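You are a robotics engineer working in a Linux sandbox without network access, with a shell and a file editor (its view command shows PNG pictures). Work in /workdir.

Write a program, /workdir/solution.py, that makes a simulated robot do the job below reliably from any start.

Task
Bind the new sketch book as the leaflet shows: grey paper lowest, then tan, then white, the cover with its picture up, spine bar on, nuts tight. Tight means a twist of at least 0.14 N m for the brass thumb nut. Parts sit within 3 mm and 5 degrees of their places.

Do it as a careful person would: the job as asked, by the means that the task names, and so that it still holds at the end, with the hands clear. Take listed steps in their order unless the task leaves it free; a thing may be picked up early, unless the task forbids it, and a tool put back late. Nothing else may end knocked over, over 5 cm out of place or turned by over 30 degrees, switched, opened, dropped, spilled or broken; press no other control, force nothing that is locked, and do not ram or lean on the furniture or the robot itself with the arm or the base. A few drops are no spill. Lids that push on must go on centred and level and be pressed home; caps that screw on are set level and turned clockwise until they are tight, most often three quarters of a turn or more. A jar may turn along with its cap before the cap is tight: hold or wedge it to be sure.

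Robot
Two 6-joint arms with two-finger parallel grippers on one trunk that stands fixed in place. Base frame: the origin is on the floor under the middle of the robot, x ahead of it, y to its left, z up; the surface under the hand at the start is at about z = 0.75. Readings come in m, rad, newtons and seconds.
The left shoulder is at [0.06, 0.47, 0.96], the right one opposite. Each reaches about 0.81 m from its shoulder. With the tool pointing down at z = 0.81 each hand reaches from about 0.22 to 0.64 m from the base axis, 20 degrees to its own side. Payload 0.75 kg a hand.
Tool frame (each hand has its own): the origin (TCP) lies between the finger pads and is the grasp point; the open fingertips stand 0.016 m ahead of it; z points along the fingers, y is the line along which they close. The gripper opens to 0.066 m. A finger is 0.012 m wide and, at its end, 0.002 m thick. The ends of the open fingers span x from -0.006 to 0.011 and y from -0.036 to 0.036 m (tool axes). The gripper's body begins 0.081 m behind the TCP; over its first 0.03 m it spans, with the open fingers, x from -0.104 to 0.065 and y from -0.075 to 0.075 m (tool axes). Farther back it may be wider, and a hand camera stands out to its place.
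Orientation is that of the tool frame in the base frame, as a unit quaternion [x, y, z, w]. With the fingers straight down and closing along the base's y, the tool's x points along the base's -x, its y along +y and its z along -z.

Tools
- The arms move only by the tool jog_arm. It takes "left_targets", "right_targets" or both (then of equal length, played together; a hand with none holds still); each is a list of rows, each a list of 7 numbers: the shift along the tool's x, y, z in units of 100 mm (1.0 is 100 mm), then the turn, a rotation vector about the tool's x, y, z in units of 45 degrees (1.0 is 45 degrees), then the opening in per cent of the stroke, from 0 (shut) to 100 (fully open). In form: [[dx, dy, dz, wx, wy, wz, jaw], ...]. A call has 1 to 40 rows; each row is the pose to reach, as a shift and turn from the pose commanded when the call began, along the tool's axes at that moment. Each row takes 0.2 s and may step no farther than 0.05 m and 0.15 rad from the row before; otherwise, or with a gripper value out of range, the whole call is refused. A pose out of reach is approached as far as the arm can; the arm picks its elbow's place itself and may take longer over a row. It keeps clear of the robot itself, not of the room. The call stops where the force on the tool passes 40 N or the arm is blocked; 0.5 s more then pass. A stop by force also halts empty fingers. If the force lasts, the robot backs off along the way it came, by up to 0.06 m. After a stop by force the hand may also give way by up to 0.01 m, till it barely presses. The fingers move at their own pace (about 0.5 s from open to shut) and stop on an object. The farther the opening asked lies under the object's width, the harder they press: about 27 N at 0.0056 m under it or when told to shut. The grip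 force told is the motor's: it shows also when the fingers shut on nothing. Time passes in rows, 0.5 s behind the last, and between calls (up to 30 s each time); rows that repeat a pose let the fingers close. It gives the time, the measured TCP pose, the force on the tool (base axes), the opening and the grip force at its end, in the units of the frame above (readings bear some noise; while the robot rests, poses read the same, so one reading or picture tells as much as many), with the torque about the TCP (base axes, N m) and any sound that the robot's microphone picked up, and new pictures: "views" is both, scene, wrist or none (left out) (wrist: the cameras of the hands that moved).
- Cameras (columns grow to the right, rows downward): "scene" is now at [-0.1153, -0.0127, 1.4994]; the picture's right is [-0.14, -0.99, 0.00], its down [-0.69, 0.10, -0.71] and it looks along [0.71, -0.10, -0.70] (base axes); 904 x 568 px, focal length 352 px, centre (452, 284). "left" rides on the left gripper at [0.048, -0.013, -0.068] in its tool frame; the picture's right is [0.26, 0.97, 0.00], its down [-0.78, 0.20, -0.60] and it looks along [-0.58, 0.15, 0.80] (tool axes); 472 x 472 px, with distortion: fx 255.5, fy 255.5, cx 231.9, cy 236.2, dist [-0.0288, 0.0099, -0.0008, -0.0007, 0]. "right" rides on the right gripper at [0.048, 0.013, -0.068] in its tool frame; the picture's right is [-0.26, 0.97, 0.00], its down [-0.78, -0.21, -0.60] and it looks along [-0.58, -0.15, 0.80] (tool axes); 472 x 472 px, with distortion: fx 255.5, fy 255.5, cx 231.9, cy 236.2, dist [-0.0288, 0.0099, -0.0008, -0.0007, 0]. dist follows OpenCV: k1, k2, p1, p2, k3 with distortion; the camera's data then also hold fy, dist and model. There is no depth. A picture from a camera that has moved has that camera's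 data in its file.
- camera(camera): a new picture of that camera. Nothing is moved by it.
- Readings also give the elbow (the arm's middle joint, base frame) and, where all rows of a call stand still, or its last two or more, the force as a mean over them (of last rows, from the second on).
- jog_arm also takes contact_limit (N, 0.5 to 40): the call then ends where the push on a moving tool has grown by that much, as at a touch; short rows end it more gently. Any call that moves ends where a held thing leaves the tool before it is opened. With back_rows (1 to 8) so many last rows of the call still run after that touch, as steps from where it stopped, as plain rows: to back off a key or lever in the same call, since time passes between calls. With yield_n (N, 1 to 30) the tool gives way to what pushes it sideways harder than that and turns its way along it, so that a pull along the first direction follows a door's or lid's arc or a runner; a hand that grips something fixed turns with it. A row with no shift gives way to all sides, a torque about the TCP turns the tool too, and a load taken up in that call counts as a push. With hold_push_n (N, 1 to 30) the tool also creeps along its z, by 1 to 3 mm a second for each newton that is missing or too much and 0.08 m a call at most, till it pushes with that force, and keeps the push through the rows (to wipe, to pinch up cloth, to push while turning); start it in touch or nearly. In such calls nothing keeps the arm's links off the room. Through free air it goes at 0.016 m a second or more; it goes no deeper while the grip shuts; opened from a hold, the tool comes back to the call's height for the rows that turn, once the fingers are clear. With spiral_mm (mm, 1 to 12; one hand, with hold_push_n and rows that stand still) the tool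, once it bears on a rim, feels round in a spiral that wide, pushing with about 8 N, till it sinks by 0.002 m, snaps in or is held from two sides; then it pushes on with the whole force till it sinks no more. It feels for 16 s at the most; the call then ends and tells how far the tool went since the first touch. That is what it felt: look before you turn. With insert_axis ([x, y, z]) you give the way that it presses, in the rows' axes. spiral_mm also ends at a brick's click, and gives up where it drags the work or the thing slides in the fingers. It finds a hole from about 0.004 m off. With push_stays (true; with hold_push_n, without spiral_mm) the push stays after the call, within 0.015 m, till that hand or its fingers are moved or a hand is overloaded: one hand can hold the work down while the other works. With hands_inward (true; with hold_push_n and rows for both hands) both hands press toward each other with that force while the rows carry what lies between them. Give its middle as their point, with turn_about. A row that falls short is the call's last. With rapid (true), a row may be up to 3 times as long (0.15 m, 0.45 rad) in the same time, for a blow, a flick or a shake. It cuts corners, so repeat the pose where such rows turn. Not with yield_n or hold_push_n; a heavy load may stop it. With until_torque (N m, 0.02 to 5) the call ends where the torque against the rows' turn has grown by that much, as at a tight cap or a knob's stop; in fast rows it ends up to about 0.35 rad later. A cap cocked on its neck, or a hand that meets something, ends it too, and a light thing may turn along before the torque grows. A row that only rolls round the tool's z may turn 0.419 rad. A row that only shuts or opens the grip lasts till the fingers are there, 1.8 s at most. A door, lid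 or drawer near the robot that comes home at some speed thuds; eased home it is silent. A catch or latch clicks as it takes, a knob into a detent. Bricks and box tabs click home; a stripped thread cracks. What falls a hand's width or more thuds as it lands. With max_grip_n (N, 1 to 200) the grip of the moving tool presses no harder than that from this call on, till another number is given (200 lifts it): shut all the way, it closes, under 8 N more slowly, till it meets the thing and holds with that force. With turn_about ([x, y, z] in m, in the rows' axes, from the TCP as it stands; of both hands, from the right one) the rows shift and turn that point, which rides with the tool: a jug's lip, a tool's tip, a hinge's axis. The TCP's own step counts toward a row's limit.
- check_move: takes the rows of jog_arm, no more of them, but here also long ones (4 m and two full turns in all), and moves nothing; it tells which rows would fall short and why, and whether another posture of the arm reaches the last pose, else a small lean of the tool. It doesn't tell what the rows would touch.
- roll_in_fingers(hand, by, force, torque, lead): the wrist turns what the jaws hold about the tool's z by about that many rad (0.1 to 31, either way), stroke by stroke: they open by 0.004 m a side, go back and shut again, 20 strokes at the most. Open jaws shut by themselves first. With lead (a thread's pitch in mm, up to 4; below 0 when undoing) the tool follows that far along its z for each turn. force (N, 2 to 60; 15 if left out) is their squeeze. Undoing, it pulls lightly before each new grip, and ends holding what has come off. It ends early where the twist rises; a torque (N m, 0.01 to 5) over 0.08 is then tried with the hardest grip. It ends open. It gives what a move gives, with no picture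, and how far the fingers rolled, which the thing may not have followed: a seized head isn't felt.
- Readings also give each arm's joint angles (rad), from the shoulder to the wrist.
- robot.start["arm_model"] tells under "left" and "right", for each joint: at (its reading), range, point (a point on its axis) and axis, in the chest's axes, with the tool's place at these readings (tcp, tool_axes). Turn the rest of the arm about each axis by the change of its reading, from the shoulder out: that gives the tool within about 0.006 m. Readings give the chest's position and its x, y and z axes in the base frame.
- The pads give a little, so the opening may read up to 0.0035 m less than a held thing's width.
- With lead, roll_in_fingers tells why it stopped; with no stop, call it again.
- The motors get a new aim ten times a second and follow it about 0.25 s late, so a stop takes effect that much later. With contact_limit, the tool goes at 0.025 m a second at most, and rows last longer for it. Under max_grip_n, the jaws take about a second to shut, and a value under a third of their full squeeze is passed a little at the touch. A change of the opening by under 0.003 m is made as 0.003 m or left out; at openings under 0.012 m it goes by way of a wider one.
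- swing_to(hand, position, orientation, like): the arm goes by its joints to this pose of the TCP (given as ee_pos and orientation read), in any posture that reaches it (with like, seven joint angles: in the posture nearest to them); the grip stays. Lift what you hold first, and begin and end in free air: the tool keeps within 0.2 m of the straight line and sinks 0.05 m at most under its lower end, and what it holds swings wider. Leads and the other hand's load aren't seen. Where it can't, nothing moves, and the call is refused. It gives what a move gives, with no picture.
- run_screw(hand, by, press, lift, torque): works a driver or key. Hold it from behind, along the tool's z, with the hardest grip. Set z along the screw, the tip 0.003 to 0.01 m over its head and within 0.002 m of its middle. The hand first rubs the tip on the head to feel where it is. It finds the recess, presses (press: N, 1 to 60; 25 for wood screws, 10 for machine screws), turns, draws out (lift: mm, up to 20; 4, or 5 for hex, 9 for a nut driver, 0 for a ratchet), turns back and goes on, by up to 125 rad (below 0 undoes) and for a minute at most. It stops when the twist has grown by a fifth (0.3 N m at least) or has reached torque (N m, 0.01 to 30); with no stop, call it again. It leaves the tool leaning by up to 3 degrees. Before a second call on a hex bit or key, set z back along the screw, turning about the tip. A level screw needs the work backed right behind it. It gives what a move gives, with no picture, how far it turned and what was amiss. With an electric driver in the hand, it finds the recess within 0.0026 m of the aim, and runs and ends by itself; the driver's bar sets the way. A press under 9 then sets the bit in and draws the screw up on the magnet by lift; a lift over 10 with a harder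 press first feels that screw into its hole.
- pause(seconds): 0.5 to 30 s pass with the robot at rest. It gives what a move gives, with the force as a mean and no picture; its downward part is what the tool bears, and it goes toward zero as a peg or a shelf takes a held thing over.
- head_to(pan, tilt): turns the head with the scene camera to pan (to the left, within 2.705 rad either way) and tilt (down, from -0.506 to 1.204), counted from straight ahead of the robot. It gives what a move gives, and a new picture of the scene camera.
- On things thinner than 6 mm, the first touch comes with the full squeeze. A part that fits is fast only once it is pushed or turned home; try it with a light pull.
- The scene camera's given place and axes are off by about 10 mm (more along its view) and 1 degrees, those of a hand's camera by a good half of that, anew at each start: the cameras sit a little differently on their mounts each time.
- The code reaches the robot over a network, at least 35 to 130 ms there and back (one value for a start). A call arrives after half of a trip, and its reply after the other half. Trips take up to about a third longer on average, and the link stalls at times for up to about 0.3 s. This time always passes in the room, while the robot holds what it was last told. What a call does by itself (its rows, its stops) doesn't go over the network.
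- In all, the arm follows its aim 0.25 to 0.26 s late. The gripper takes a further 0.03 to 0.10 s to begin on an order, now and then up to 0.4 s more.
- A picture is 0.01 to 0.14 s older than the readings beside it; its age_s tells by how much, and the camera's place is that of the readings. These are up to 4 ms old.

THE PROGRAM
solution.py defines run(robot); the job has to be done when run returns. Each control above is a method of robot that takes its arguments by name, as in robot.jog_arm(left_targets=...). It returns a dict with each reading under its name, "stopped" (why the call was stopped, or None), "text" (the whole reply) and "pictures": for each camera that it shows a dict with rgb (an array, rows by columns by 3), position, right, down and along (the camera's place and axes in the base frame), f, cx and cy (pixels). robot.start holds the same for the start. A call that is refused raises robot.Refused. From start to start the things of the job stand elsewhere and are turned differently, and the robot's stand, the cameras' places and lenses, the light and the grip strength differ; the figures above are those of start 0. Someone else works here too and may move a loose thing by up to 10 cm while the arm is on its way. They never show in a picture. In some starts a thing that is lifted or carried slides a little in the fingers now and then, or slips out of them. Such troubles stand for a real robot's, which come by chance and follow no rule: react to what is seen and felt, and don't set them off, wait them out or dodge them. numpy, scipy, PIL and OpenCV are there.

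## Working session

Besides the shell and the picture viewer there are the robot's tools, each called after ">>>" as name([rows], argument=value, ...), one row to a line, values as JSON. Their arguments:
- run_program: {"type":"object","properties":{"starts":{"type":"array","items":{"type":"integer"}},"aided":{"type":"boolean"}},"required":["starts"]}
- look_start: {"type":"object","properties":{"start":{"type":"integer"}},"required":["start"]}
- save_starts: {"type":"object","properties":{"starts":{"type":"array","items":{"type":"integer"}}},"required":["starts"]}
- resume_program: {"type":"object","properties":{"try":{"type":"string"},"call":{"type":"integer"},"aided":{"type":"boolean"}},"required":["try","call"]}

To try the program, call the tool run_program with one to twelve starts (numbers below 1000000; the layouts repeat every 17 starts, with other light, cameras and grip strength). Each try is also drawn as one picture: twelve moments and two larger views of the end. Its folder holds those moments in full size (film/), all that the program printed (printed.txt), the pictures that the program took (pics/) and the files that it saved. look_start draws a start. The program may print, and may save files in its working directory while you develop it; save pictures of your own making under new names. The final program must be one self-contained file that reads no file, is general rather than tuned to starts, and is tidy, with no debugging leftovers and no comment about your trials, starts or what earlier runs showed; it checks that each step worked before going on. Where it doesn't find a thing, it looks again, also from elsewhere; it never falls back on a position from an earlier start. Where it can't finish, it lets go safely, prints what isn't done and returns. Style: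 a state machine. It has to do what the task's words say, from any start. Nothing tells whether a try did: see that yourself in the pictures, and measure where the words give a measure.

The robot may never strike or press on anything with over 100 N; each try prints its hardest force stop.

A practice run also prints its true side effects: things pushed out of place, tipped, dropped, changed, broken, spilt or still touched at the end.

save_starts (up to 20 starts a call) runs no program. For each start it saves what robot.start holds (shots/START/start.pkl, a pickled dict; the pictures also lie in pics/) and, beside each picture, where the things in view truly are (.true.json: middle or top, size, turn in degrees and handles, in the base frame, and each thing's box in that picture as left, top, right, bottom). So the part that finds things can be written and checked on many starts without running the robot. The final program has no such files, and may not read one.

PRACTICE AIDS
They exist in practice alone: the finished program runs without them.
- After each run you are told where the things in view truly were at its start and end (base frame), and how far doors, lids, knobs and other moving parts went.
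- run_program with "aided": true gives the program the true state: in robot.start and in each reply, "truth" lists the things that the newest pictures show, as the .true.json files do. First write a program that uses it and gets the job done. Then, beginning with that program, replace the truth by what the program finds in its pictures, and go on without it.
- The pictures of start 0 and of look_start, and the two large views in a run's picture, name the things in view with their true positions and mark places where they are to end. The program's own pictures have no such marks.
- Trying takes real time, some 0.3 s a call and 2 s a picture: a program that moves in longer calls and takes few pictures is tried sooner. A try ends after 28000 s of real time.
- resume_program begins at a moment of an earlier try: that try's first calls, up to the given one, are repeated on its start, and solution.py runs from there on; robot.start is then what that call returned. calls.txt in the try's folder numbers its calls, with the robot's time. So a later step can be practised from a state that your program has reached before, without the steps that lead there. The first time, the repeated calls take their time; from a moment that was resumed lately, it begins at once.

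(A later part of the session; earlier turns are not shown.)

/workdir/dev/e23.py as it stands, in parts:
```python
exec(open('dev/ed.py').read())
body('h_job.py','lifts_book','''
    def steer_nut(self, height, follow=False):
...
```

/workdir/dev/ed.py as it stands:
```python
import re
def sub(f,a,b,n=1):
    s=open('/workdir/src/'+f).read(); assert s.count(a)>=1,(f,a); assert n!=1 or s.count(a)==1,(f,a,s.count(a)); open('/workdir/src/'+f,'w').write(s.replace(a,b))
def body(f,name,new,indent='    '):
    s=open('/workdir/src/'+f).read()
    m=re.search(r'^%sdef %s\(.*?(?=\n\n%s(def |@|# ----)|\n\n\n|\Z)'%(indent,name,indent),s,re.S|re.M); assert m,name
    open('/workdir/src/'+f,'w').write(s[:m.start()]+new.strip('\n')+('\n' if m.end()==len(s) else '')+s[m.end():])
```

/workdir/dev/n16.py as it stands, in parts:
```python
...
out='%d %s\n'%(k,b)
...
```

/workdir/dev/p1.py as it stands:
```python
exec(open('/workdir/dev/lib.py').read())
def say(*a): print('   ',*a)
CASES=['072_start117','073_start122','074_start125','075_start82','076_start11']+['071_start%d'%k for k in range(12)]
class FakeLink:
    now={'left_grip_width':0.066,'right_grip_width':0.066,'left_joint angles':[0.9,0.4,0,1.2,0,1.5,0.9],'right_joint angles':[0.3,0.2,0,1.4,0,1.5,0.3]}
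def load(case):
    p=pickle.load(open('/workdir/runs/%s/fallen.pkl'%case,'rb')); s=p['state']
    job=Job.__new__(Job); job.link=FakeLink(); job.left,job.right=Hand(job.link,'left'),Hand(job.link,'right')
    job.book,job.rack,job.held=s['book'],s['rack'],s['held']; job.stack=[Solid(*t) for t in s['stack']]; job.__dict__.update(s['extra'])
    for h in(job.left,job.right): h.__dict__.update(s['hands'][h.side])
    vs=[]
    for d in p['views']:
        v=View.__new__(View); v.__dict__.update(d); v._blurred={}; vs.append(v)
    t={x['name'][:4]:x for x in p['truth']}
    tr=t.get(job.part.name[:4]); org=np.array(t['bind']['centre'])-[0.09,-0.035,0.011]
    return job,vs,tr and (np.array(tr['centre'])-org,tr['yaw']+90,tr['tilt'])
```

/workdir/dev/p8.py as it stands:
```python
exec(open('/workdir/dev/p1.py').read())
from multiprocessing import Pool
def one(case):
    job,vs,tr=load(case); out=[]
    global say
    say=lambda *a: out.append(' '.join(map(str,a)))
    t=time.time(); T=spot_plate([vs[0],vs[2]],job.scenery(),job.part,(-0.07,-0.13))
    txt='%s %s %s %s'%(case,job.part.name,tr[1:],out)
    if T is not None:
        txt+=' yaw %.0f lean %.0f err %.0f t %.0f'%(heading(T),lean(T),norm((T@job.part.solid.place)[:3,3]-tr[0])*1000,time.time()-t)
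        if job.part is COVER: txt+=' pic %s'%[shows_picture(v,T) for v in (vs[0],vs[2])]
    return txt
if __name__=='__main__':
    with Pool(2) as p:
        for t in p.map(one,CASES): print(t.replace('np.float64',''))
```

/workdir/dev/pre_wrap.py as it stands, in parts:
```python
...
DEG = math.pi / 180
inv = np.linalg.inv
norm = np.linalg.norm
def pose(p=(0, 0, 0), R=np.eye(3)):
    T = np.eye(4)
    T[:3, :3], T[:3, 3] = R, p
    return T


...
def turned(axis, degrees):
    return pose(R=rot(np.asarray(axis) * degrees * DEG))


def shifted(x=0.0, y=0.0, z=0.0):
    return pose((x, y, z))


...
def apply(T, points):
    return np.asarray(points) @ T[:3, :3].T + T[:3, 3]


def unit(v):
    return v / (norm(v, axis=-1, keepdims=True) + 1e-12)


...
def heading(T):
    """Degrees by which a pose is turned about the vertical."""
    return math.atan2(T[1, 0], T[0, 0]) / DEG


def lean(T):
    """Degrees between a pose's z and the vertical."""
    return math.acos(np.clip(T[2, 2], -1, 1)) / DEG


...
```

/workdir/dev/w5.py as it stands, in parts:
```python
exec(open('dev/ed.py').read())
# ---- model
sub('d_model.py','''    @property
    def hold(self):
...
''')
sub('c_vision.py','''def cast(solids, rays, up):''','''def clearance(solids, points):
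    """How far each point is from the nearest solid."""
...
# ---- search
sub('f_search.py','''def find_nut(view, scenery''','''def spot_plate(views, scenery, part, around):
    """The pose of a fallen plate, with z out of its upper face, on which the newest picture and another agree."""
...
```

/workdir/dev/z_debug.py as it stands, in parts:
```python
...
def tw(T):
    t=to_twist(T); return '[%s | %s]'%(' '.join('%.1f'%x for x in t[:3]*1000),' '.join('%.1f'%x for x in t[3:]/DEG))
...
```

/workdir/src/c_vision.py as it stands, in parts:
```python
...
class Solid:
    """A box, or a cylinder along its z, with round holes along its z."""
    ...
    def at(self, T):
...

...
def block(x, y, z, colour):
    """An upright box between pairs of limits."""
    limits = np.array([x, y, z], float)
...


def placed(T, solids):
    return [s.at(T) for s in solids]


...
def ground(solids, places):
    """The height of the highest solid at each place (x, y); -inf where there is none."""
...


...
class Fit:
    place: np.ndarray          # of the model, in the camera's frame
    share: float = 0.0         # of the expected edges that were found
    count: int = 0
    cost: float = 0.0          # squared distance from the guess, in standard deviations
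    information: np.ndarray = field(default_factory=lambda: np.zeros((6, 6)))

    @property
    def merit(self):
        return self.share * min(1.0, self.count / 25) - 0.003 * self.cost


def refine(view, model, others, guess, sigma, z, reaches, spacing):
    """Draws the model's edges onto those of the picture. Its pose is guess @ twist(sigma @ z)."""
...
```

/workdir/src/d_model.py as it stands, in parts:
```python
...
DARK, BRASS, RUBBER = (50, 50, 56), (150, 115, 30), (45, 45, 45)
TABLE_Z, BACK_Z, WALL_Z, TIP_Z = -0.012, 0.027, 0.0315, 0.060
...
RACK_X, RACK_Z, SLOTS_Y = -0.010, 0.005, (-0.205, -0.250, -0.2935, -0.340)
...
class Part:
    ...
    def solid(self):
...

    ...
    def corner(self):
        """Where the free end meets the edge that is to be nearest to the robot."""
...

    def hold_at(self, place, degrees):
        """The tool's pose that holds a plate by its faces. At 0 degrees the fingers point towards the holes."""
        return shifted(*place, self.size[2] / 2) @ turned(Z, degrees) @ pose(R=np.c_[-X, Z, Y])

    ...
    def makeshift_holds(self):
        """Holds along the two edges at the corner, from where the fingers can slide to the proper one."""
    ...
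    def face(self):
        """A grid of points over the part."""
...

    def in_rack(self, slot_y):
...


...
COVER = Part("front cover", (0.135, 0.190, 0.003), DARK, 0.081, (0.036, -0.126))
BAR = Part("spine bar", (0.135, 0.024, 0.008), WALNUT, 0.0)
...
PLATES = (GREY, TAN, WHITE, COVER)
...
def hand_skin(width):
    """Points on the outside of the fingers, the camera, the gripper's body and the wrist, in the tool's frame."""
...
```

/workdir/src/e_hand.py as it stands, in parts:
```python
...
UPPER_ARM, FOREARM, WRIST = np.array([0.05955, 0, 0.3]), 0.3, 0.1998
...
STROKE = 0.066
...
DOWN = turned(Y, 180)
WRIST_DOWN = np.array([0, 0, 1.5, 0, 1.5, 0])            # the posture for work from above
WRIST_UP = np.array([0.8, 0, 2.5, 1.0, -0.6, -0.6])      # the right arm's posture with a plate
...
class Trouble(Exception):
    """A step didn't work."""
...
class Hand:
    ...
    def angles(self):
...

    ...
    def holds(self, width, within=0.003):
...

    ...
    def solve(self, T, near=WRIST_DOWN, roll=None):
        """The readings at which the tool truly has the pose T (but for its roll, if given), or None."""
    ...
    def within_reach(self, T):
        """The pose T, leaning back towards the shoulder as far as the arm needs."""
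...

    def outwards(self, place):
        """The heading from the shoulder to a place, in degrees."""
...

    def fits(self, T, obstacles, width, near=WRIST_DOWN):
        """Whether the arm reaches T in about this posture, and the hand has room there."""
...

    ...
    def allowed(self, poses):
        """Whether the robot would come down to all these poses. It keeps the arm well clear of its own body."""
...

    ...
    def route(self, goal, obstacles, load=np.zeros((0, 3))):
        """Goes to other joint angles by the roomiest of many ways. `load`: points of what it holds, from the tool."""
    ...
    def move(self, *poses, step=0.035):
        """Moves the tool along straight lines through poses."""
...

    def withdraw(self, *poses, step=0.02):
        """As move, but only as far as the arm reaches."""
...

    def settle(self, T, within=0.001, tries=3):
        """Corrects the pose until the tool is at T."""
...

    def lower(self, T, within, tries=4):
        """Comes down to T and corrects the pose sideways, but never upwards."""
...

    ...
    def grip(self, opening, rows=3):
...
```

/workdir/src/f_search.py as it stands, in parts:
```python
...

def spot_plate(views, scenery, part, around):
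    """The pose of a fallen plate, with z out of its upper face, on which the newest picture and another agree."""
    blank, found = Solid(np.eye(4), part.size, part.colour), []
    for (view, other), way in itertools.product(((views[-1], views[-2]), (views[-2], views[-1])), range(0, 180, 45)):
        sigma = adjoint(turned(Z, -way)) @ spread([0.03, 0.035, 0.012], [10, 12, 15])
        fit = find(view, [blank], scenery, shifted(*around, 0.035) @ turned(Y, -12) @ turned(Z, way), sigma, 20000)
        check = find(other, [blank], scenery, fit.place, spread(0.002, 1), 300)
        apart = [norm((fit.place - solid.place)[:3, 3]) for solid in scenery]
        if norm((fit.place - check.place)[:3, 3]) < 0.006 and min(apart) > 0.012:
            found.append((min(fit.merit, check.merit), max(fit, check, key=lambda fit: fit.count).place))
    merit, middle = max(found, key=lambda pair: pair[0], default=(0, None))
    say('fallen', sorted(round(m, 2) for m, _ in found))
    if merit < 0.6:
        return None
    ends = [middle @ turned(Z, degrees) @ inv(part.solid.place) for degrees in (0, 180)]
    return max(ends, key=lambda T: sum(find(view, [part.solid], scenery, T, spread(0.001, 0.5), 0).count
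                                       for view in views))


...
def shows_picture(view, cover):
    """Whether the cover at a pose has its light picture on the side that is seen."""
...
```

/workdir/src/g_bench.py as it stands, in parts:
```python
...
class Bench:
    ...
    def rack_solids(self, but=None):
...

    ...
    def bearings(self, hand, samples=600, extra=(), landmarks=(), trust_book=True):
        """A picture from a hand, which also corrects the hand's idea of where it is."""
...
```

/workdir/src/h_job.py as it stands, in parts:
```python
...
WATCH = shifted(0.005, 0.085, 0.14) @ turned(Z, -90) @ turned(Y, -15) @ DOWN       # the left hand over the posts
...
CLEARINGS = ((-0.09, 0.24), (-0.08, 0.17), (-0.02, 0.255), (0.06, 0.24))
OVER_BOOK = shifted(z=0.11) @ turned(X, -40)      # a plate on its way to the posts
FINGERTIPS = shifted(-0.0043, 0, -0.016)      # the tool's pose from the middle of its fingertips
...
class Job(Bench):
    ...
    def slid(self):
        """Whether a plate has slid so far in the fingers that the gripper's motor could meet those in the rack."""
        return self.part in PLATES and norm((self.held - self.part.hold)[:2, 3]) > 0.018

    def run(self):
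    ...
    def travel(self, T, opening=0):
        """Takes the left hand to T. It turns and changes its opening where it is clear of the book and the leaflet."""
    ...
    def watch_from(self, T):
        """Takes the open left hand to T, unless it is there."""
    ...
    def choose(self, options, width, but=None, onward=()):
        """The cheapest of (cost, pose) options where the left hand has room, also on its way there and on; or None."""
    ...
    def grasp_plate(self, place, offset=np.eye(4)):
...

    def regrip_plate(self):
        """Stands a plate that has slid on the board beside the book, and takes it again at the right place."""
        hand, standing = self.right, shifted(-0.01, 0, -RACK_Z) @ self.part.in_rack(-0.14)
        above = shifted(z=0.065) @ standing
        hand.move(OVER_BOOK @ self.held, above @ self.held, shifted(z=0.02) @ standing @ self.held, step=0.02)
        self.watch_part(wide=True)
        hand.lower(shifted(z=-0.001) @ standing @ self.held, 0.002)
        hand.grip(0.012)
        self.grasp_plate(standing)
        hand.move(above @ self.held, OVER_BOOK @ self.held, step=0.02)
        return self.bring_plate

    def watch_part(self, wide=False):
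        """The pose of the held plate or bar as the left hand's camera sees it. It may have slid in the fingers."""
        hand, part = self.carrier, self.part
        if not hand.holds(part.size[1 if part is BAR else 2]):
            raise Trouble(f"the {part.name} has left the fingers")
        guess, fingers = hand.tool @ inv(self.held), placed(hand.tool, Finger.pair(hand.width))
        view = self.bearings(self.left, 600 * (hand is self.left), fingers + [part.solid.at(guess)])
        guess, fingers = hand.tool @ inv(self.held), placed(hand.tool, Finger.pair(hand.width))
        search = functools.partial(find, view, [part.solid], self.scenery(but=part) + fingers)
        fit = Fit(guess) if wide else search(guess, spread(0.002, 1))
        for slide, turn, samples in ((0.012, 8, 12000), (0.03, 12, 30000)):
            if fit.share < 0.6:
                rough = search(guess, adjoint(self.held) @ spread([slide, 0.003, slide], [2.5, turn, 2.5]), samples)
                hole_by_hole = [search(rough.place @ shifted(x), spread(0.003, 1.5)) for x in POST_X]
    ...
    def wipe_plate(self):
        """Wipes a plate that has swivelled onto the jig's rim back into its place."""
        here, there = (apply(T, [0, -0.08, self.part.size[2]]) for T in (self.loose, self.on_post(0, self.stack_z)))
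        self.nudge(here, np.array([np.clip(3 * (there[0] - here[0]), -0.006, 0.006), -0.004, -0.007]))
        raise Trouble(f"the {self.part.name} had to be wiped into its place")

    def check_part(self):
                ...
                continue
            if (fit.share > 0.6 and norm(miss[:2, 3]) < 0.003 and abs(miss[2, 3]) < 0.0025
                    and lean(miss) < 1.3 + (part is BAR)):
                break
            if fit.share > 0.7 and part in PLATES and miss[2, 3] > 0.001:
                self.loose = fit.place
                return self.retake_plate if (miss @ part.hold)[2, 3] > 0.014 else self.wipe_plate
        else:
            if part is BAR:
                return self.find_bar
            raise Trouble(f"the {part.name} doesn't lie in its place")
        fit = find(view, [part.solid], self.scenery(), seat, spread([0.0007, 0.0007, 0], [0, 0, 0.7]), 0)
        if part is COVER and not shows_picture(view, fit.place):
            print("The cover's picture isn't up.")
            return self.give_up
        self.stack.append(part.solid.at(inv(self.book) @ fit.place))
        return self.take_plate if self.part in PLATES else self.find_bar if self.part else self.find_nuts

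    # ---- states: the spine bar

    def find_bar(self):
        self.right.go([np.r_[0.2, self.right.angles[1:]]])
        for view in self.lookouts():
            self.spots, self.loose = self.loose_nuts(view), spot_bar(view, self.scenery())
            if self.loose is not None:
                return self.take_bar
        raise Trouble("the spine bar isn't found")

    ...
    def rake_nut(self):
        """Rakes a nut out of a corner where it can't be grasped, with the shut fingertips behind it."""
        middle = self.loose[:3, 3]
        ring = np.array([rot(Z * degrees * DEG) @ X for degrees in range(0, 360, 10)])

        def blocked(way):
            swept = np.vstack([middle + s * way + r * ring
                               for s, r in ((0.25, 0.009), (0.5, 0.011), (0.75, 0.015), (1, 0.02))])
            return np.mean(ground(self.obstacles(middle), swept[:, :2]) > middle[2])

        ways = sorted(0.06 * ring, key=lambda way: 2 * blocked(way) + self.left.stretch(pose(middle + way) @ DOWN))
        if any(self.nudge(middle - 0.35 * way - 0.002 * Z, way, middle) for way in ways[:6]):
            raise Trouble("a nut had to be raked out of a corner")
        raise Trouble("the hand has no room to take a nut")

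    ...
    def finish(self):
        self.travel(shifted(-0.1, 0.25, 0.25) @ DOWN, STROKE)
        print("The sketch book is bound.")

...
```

```bash
cd /workdir && cat > dev/w6.py <<'E'
exec(open('dev/ed.py').read())
sub('f_search.py',"def spot_plate(views, scenery, part, around):","def spot_plate(views, scenery, part, guess):")
sub('f_search.py',"""    \"\"\"The pose of a fallen plate, with z out of its upper face, on which the newest picture and another agree.\"\"\"
    blank, found = Solid(np.eye(4), part.size, part.colour), []
    for (view, other), way in itertools.product(((views[-1], views[-2]), (views[-2], views[-1])), range(0, 180, 45)):
""","""    \"\"\"A fallen plate's pose, with z out of its upper face, if two pictures agree on it. `guess` is for its middle.\"\"\"
    blank, found = Solid(np.eye(4), part.size, part.colour), []
    for (view, other), way in itertools.product(itertools.permutations(views), range(0, 180, 45)):
""")
sub('f_search.py',"shifted(*around, 0.035) @ turned(Y, -12) @ turned(Z, way)","guess @ turned(Z, way)")
sub('h_job.py','''OVER_BOOK = ''','''PLATE_LOOKOUTS = ((-0.13, -0.14, 0), (-0.14, -0.20, 50), (-0.15, -0.10, 25), (-0.14, -0.27, 0), (-0.12, -0.03, 40))
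FALLS = (shifted(-0.07, -0.13, 0.035) @ turned(Y, -12), shifted(-0.07, -0.15, 0.07) @ turned(X, -35),
         shifted(-0.05, -0.25, 0.035), shifted(-0.06, -0.02, 0.04))      # about where a plate's middle may land
ASIDE = shifted(-0.1, 0.25, 0.25) @ DOWN      # the left hand out of the way
OVER_BOOK = ''')
sub('h_job.py',"self.travel(shifted(-0.1, 0.25, 0.25) @ DOWN, STROKE)","self.travel(ASIDE, STROKE)")
sub('h_job.py','''        """Whether a plate has slid so far in the fingers that the gripper's motor could meet those in the rack."""
        return self.part in PLATES and norm((self.held - self.part.hold)[:2, 3]) > 0.018
''','''        """Whether a plate is held so far off its place that the gripper's motor could meet those in the rack."""
        return self.part in PLATES and (norm((self.held - self.part.hold)[:2, 3]) > 0.018
                                        or lean(inv(self.part.hold) @ self.held) > 20)
''')
body('h_job.py','regrip_plate','''
    def regrip_plate(self):
        """Stands the plate on the board beside the book, and slides the loose fingers to their proper place."""
        hand, part = self.right, self.part
        standing = shifted(-0.01, 0, -RACK_Z) @ part.in_rack(-0.14)
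        above = shifted(z=0.065) @ standing
        hand.move(OVER_BOOK @ self.held, above @ self.held, shifted(z=0.02) @ standing @ self.held, step=0.02)
        self.watch_part(wide=True)
        hand.lower(shifted(z=-0.001) @ standing @ self.held, 0.002)
        hand.grip(0.013)
        if self.held[0, 3] > part.corner[0] + 0.05:
            hand.move(standing @ part.hold_at(part.corner + 0.012, -45), step=0.012)
        self.grasp_plate(standing)
        hand.move(above @ self.held, step=0.02)
        return self.raise_plate

    def raise_plate(self):
        """Takes a plate over the book from anywhere, and the arm into the posture for what comes next."""
        hand, part = self.right, self.part
        goal = hand.solve(OVER_BOOK @ self.held, WRIST_UP if self.held[0, 2] > 0.7 else WRIST_DOWN)
        hand.route(goal, self.scenery() + around(apply(self.left.tool, hand_skin(STROKE))),
                   apply(inv(self.held), part.face()))
        self.watch_from(WATCH)
        return self.bring_plate
''')
sub('h_job.py','''            if part is BAR:
                return self.find_bar
            raise Trouble(f"the {part.name} doesn't lie in its place")
''','''            return self.find_bar if part is BAR else self.find_plate
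''')
sub('h_job.py','''    # ---- states: the spine bar
''','''    # ---- states: a plate that has fallen

    def find_plate(self):
        hand, part, views = self.right, self.part, []
        self.watch_from(ASIDE)
        hand.opening, scenery = STROKE, self.scenery(but=part)
        for x, y, way in PLATE_LOOKOUTS:
            T = hand.within_reach(shifted(x, y + 0.01 * self.change, 0.28) @ turned(Z, way) @ DOWN)
            hand.route(hand.solve(T), scenery)
            views.append(self.bearings(hand, 4000))
            for guess in FALLS if len(views) > 1 else ():
                self.loose = spot_plate(views[-2:], scenery, part, guess)
                if self.loose is None:
                    continue
                if part is COVER and not any(shows_picture(view, self.loose) for view in views[-2:]):
                    self.loose = self.loose @ part.flipped
                self.rack.pop(part.name, None)
                say('lies', tw(self.loose @ part.solid.place))
                return self.scoop_plate
        raise Trouble(f"the {part.name} isn't found")

    def scoops(self):
        """Grasps of the fallen plate that the right hand has room for, best first: hold, pose and posture.

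        The fingers may point down more steeply than the plate lies. It then tilts into line as it is lifted.
        """
        hand, part, scenery, options = self.right, self.part, self.scenery(), []
        sides = [self.loose] if part is COVER else [self.loose, self.loose @ part.flipped]
        for place, hold, pitch in itertools.product(sides, part.makeshift_holds(), range(0, 46, 5)):
            T = place @ hold @ shifted(z=0.004) @ turned(X, math.copysign(pitch, place[2, 2])) @ shifted(z=-0.004)
            cost = abs(pitch + 5 * self.change) + 100 * norm((hold - part.hold)[:3, 3]) + 0.05 * lean(inv(part.hold) @ hold)
            if apply(hand.board @ T, -WRIST * Z)[0] > 0.2:
                options.append((cost, hold, T, 0.014 + 0.028 * math.tan(pitch * DEG)))
        for _, hold, T, opening in sorted(options, key=lambda option: option[0]):
            way = [T, *(shifted(z=z) @ T @ shifted(z=-0.04) for z in (0, 0.04, 0.08)), shifted(z=0.1) @ T]
            for posture in (WRIST_UP, WRIST_DOWN):
                near = hand.solve(T, posture)
                if near is not None and all(hand.fits(U, scenery, opening, near) for U in way):
                    say('scoop', tw(hold), 'opening', round(opening, 3), near.round(1))
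                    yield hold, T, opening, near
                    break

    def scoop_plate(self):
        """Takes the fallen plate by an edge that stands free, and lifts it."""
        hand, part, plate = self.right, self.part, [self.part.solid.at(self.loose)]
        for hold, grasp, hand.opening, near in itertools.islice(self.scoops(), 0, 12, 3):
            before = grasp @ shifted(z=-0.04)
            hand.route(hand.solve(shifted(z=0.08) @ before, near), self.scenery() + plate)
            if hand.allowed([before, grasp]):
                break
        else:
            return self.drag_plate
        hand.move(before, step=0.02)
        for back in (0.02, 0):
            self.bearings(hand, 2000, landmarks=plate + self.rack_solids())
            hand.move(grasp @ shifted(z=-back), step=0.01)
        hand.settle(grasp, 0.002)
        hand.grip(0)
        say('width', hand.width)
        hand.withdraw(shifted(z=0.1) @ grasp, step=0.008)
        say('width', hand.width)
        if not hand.holds(part.size[2]):
            raise Trouble(f"the fallen {part.name} isn't between the fingers")
        self.held = hold
        return self.raise_plate

    def drag_plate(self):
        """Tips the fallen plate level by the part of it that is over the book, and draws it further on."""
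        points = apply(self.loose, self.part.face())
        tips = min(points, key=lambda p: norm(p[:2] - [-0.01, -0.04]))
        middle = points.mean(0)
        tips = tips + 0.015 * unit(middle - tips)
        down = np.array([0, 0, self.stack_z + self.part.size[2] - 0.003 - tips[2]])
        if ground(self.scenery(), tips[:2])[0] < BACK_Z or not self.nudge(tips, [down, down + np.r_[[-0.035, -0.06] - middle[:2], 0]]):
            raise Trouble(f"the fallen {self.part.name} can't be taken where it lies")
        raise Trouble(f"the fallen {self.part.name} had to be drawn onto the book")

    # ---- states: the spine bar
''')
sub('d_model.py','''    def hold_at(self''','''    @property
    def flipped(self):
        """The part turned over in its place, with its holes where they were."""
        return shifted(z=self.size[2]) @ turned(Y, 180)

    def hold_at(self''')
sub('c_vision.py','''def placed(T, solids):''','''def around(points):
    """The upright box round some points, in a list."""
    return [block(*np.c_[points.min(0), points.max(0)], DARK)]


def placed(T, solids):''')
body('h_job.py','nudge','''
    def nudge(self, start, steps, but=None):
        """Moves the left hand's shut fingertips from a point by some shifts, flat side first. False without room."""
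        hand, way = self.left, steps[-1]
        poses = (pose(start) @ turned(Z, hand.outwards(start) + turn) @ turned(Y, -pitch)
                 @ turned(Z, roll) @ DOWN @ FINGERTIPS
                 for pitch in range(0, 51, 5) for turn in range(-60, 61, 10) for roll in range(-160, 181, 20))
        options = ((lean(T @ DOWN) - 30 * abs(T[:2, 1] @ unit(way[:2])), T) for T in poses)
        T = self.choose(options, 0, but, [shifted(*s * way[:2]) for s in (0.3, 0.6, 1)])
        if T is None:
            return False
        self.travel(T @ shifted(z=-0.03))
        self.bearings(hand, 1000)
        hand.move(T, step=0.01)
        hand.settle(T, 0.0015)
        hand.move(*(pose(step) @ T for step in steps), step=0.004)
        hand.withdraw(hand.tool @ shifted(z=-0.03))
        return True
''')
sub('h_job.py',"self.nudge(here, np.array([np.clip(3 * (there[0] - here[0]), -0.006, 0.006), -0.004, -0.007]))","self.nudge(here, [np.array([np.clip(3 * (there[0] - here[0]), -0.006, 0.006), -0.004, -0.007])])")
sub('h_job.py',"self.nudge(middle - 0.35 * way - 0.002 * Z, way, middle)","self.nudge(middle - 0.35 * way - 0.002 * Z, [way], middle)")
E
python dev/w6.py && cat > dev/p9.py <<'E'
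exec(open('/workdir/dev/p1.py').read())
from multiprocessing import Pool
def one(case):
    job,vs,tr=load(case); out=[]; part=job.part; hand=job.right
    global say
    say=lambda *a: out.append('    '+' '.join(map(str,a)))
    for guess in FALLS:
        T=spot_plate([vs[0],vs[2]],job.scenery(),job.part,guess)
        if T is not None: break
    txt='%s %s %s'%(case,job.part.name,tr[1:])
    if T is not None:
        txt+=' yaw %.0f lean %.0f err %.0f'%(heading(T),lean(T),norm((T@job.part.solid.place)[:3,3]-tr[0])*1000)
        if part is COVER and not shows_picture(vs[0],T): T=T@part.flipped
        job.loose=T; out.clear(); t=time.time()
        s=list(itertools.islice(job.scoops(),2)); txt+=' t %.0f'%(time.time()-t)
        if s:
            hold,G,w,near=s[0]
            def setq(q): job.link.now=dict(job.link.now,**{'right_joint angles':np.insert(q*hand.signs,2,0)})
            hand.go=lambda path: setq(path[-1])
            setq(hand.solve(shifted(-0.14,-0.2,0.28)@turned(Z,50)@DOWN))
            try:
                t=time.time(); hand.route(hand.solve(shifted(z=0.08)@G@shifted(z=-0.04),near),job.scenery()+[part.solid.at(T)]); txt+=' t %.0f'%(time.time()-t)
                setq(hand.solve(shifted(z=0.1)@G,near)); job.held=hold
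                job.link.now['left_joint angles']=np.insert(job.left.solve(ASIDE)*job.left.signs,2,0); job.watch_from=lambda T:0
                job.raise_plate()
                standing = shifted(-0.01, 0, -RACK_Z) @ part.in_rack(-0.14); above = shifted(z=0.065) @ standing
                hand.move(OVER_BOOK@hold,above@hold,standing@hold); say('standing',hand.angles.round(1))
                if hold[0,3]>part.corner[0]+0.05: hand.move(standing @ part.hold_at(part.corner + 0.012, -45), step=0.012); say('corner',hand.angles.round(1))
                hand.move(standing@part.hold,above@part.hold); job.held=part.hold
                job.link.now['left_joint angles']=np.insert(job.left.solve(WATCH)*job.left.signs,2,0)
                job.raise_plate()
            except Trouble as e: say('TROUBLE',e)
    return '\n'.join([txt]+out)
if __name__=='__main__':
    with Pool(2) as p:
        for t in p.map(one,CASES): print(t.replace('np.float64',''))
E
OMP_NUM_THREADS=1 python dev/p9.py
```

```text
072_start117 grey paper (-7.0, 40) yaw 7 lean 40 err 1 t 2
    scoop [25.5 -165.1 2.5 mm 29.6 -110.4 -110.4 deg] opening 0.014 [ 0.1  0.3  2.8 -0.9 -1.3 -2.3]
    scoop [47.4 -164.3 2.5 mm 15.7 -119.3 -119.3 deg] opening 0.014 [0.  0.2 2.8 1.8 1.1 1.1]
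    route [ 0.7 -0.2  1.9 -0.   1.5 -0.3] [ 0.2 -0.4  1.8 -0.7 -0.1 -1.3] [-0.1 -0.3  2.9 -1.4 -1.1 -1.6] room -35
    TROUBLE the right hand has no free way
073_start122 front cover (18.0, 24) yaw 18 lean 25 err 2 t 1 t 3
    scoop [47.5 -168.0 1.5 mm 0.0 127.3 127.3 deg] opening 0.034 [ 0.4  0.7  1.7  1.4  1.  -1.3]
    scoop [47.5 -168.0 1.5 mm 0.0 127.3 127.3 deg] opening 0.037 [ 0.4  0.7  1.8  1.4  0.9 -1.3]
    route [ 0.9  0.2  1.3 -0.   1.6 -0.1] [ 0.6  0.3  1.5  0.6  1.3 -0.6] [ 0.3  0.5  1.8  1.2  1.1 -1.1] room 66
    route [ 0.4  0.5  1.7  1.3  1.  -1. ] [0.1 0.1 1.3 2.6 1.2 0.1] [0.5 0.7 1.1 0.8 1.1 0.1] room 53
    TROUBLE the right hand can't reach [ 0.033 -0.137  0.24 ]
074_start125 white paper (-26.0, 16) yaw -26 lean 16 err 1 t 2 t 3
    scoop [-26.5 -165.1 2.5 mm 29.6 110.4 110.4 deg] opening 0.027 [-0.2  0.5  2.5  1.3  1.1  1.5]
    scoop [-28.4 -164.3 2.5 mm 15.7 119.3 119.3 deg] opening 0.03 [-0.2  0.5  2.6  1.6  1.   1.3]
    route [ 0.7 -0.2  1.9 -0.   1.5 -0.2] [-0.  -0.3  1.9 -1.2  1.5 -0.1] [-0.4  0.1  2.4  1.   1.3  1.9] room 10
    route [-0.2  0.1  2.5  1.1  1.2  1.9] [-0.2 -0.5  2.3  2.8  1.   1.2] [ 0.5 -0.1  2.3  1.5  0.4 -0.6] room -1
    TROUBLE the right hand has no free way
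075_start82 front cover (-22.0, 3) yaw -22 lean 4 err 1 t 0
    scoop [-59.8 -123.1 1.5 mm 75.7 58.1 58.1 deg] opening 0.022 [ 1.3  1.   1.2 -1.2  1.6 -2.3]
    scoop [-59.8 -103.1 1.5 mm 75.7 58.1 58.1 deg] opening 0.022 [ 1.3  1.1  1.1 -1.2  1.7 -2.4]
    route [ 0.9  0.2  1.3 -0.   1.6 -0. ] [ 0.3  0.4  1.3 -0.2  1.8 -1.8] [ 1.4  0.9  1.2 -1.1  1.8 -2.5] room -61
    TROUBLE the right hand has no free way
076_start11 tan paper (-11.0, 16) yaw -12 lean 16 err 0 t 3
071_start0 tan paper (211.0, 180) yaw -149 lean 0 err 0 t 0
    scoop [-57.5 -117.0 2.5 mm 69.3 69.3 69.3 deg] opening 0.024 [ 1.   0.7  2.3  0.6 -1.  -1.6]
    scoop [-57.5 -137.0 2.5 mm 69.3 69.3 69.3 deg] opening 0.024 [ 1.1  0.7  2.2  0.7 -1.  -1.7]
    route [ 0.6  0.   1.6  0.1  1.6 -0.2] [ 0.6 -0.3  1.9  1.9  0.5 -0.5] [ 1.1  0.3  2.5  0.8 -0.8 -1.8] room -47
    TROUBLE the right hand has no free way
071_start1 grey paper (250.0, 100)
    fallen [(0.0), (0.0), (0.0), (0.01), (0.01), (0.03), (0.4)]
    fallen [(-0.0), (0.0), (0.0), (0.0), (0.0), (0.01), (0.03), (0.03)]
    fallen [(-0.0), (0.01), (0.01), (0.01), (0.01), (0.02), (0.02), (0.04)]
    fallen [(0.35), (0.43), (0.55)]
071_start2 white paper (190.0, 180) yaw -170 lean 1 err 1 t 1
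    scoop [-59.8 -131.3 2.5 mm 41.8 100.8 100.8 deg] opening 0.034 [ 1.4  1.1  1.1 -0.9  1.5  0.7]
    scoop [-59.8 -131.3 2.5 mm 41.8 100.8 100.8 deg] opening 0.037 [ 1.3  1.   1.1 -0.8  1.4  0.7]
    route [ 0.7  0.2  1.3 -0.   1.6 -0.2] [ 0.8  0.8  0.6 -0.8  1.6 -0.6] [ 1.4  0.9  1.  -0.9  1.7  0.5] room -44
    TROUBLE the right hand has no free way
071_start3 front cover (213.0, 158) yaw -147 lean 23 err 1 t 0
071_start4 front cover (212.0, 160) yaw -147 lean 20 err 2 t 0
    scoop [29.6 -168.3 1.5 mm 15.7 119.3 119.3 deg] opening 0.03 [ 1.3  1.1  1.  -1.1  1.6  1. ]
    scoop [29.6 -168.3 1.5 mm 15.7 119.3 119.3 deg] opening 0.034 [ 1.3  1.1  1.1 -1.1  1.6  1. ]
    route [ 0.8  0.1  1.5 -0.1  1.5 -0.1] [ 0.3  0.4  1.3 -0.2  1.8 -0.2] [ 1.4  1.   1.  -1.1  1.8  0.8] room -51
    TROUBLE the right hand has no free way
071_start5 tan paper (173.0, 180) yaw 173 lean 1 err 1 t 0
    scoop [-58.6 -121.0 2.5 mm 80.9 46.7 46.7 deg] opening 0.03 [ 1.2  0.8  1.6 -1.7  0.7  0.7]
    scoop [-58.6 -33.0 2.5 mm 52.4 90.7 90.7 deg] opening 0.027 [ 1.3  1.1  1.  -1.   1.6  0.6]
    route [ 0.9  0.2  1.4  0.1  1.5 -0. ] [ 0.8  0.6  0.9 -1.1  1.2 -0.6] [ 1.3  0.6  1.7 -1.5  0.7  0.4] room -61
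    TROUBLE the right hand has no free way
071_start6 tan paper (45.0, 75) yaw 0 lean 18 err 215 t 3
071_start7 grey paper (201.0, 156) yaw -159 lean 24 err 1 t 1
    scoop [15.2 -166.3 2.5 mm 41.8 100.8 100.8 deg] opening 0.042 [ 1.3  1.2  0.8  2.1 -1.3 -2.4]
    scoop [-16.2 -166.3 2.5 mm 41.8 -100.8 -100.8 deg] opening 0.042 [ 1.3  1.2  0.8  2.1 -1.3  0.7]
    route [ 0.8  0.2  1.3  0.1  1.6 -0. ] [ 0.3  0.5  1.2  1.5  0.2 -1.8] [ 1.3  1.   0.9  2.1 -1.4 -2.5] room -37
    TROUBLE the right hand has no free way
071_start8 grey paper (-17.0, 5) yaw -17 lean 5 err 1 t 1
    scoop [-57.8 -119.1 2.5 mm 75.7 58.1 58.1 deg] opening 0.027 [ 1.2  0.9  1.4 -1.1  1.3 -2.3]
    scoop [-57.8 -139.1 2.5 mm 75.7 58.1 58.1 deg] opening 0.027 [ 1.2  0.9  1.5 -1.1  1.3 -2.2]
    route [ 0.8  0.1  1.5  0.   1.5 -0.1] [ 0.9  0.2  1.2 -2.1  1.6 -2.2] [ 1.3  0.7  1.4 -1.   1.5 -2.4] room -56
    TROUBLE the right hand has no free way
071_start9 front cover (178.0, 180) yaw 178 lean 0 err 1 t 0
    scoop [-61.8 -55.3 1.5 mm 41.8 100.8 100.8 deg] opening 0.03 [ 1.3  0.9  1.4 -0.8  1.6  0.8]
    scoop [-61.8 -35.3 1.5 mm 41.8 100.8 100.8 deg] opening 0.03 [ 1.3  0.8  1.5 -0.8  1.6  0.9]
    route [ 0.8 -0.1  1.8  0.   1.5 -0.1] [ 0.3  0.2  1.6 -0.   1.8 -0.2] [ 1.4  0.7  1.3 -0.8  1.8  0.7] room -44
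    TROUBLE the right hand has no free way
071_start10 front cover (178.0, 180) yaw 178 lean 0 err 1 t 0
    scoop [-61.8 -146.7 1.5 mm 84.9 35.2 35.2 deg] opening 0.024 [ 1.2  0.7  1.9  0.6 -0.8 -1.9]
    scoop [-61.8 -126.7 1.5 mm 84.9 35.2 35.2 deg] opening 0.027 [ 1.2  0.7  2.   0.6 -0.7 -1.9]
    route [ 0.9 -0.   1.6  0.   1.5 -0. ] [ 0.3  0.1  1.9  0.8  0.5 -1.5] [ 1.3  0.4  2.1  0.8 -0.7 -2. ] room -81
    TROUBLE the right hand has no free way
071_start11 grey paper (-13.0, 18) yaw -15 lean 18 err 0 t 4
```

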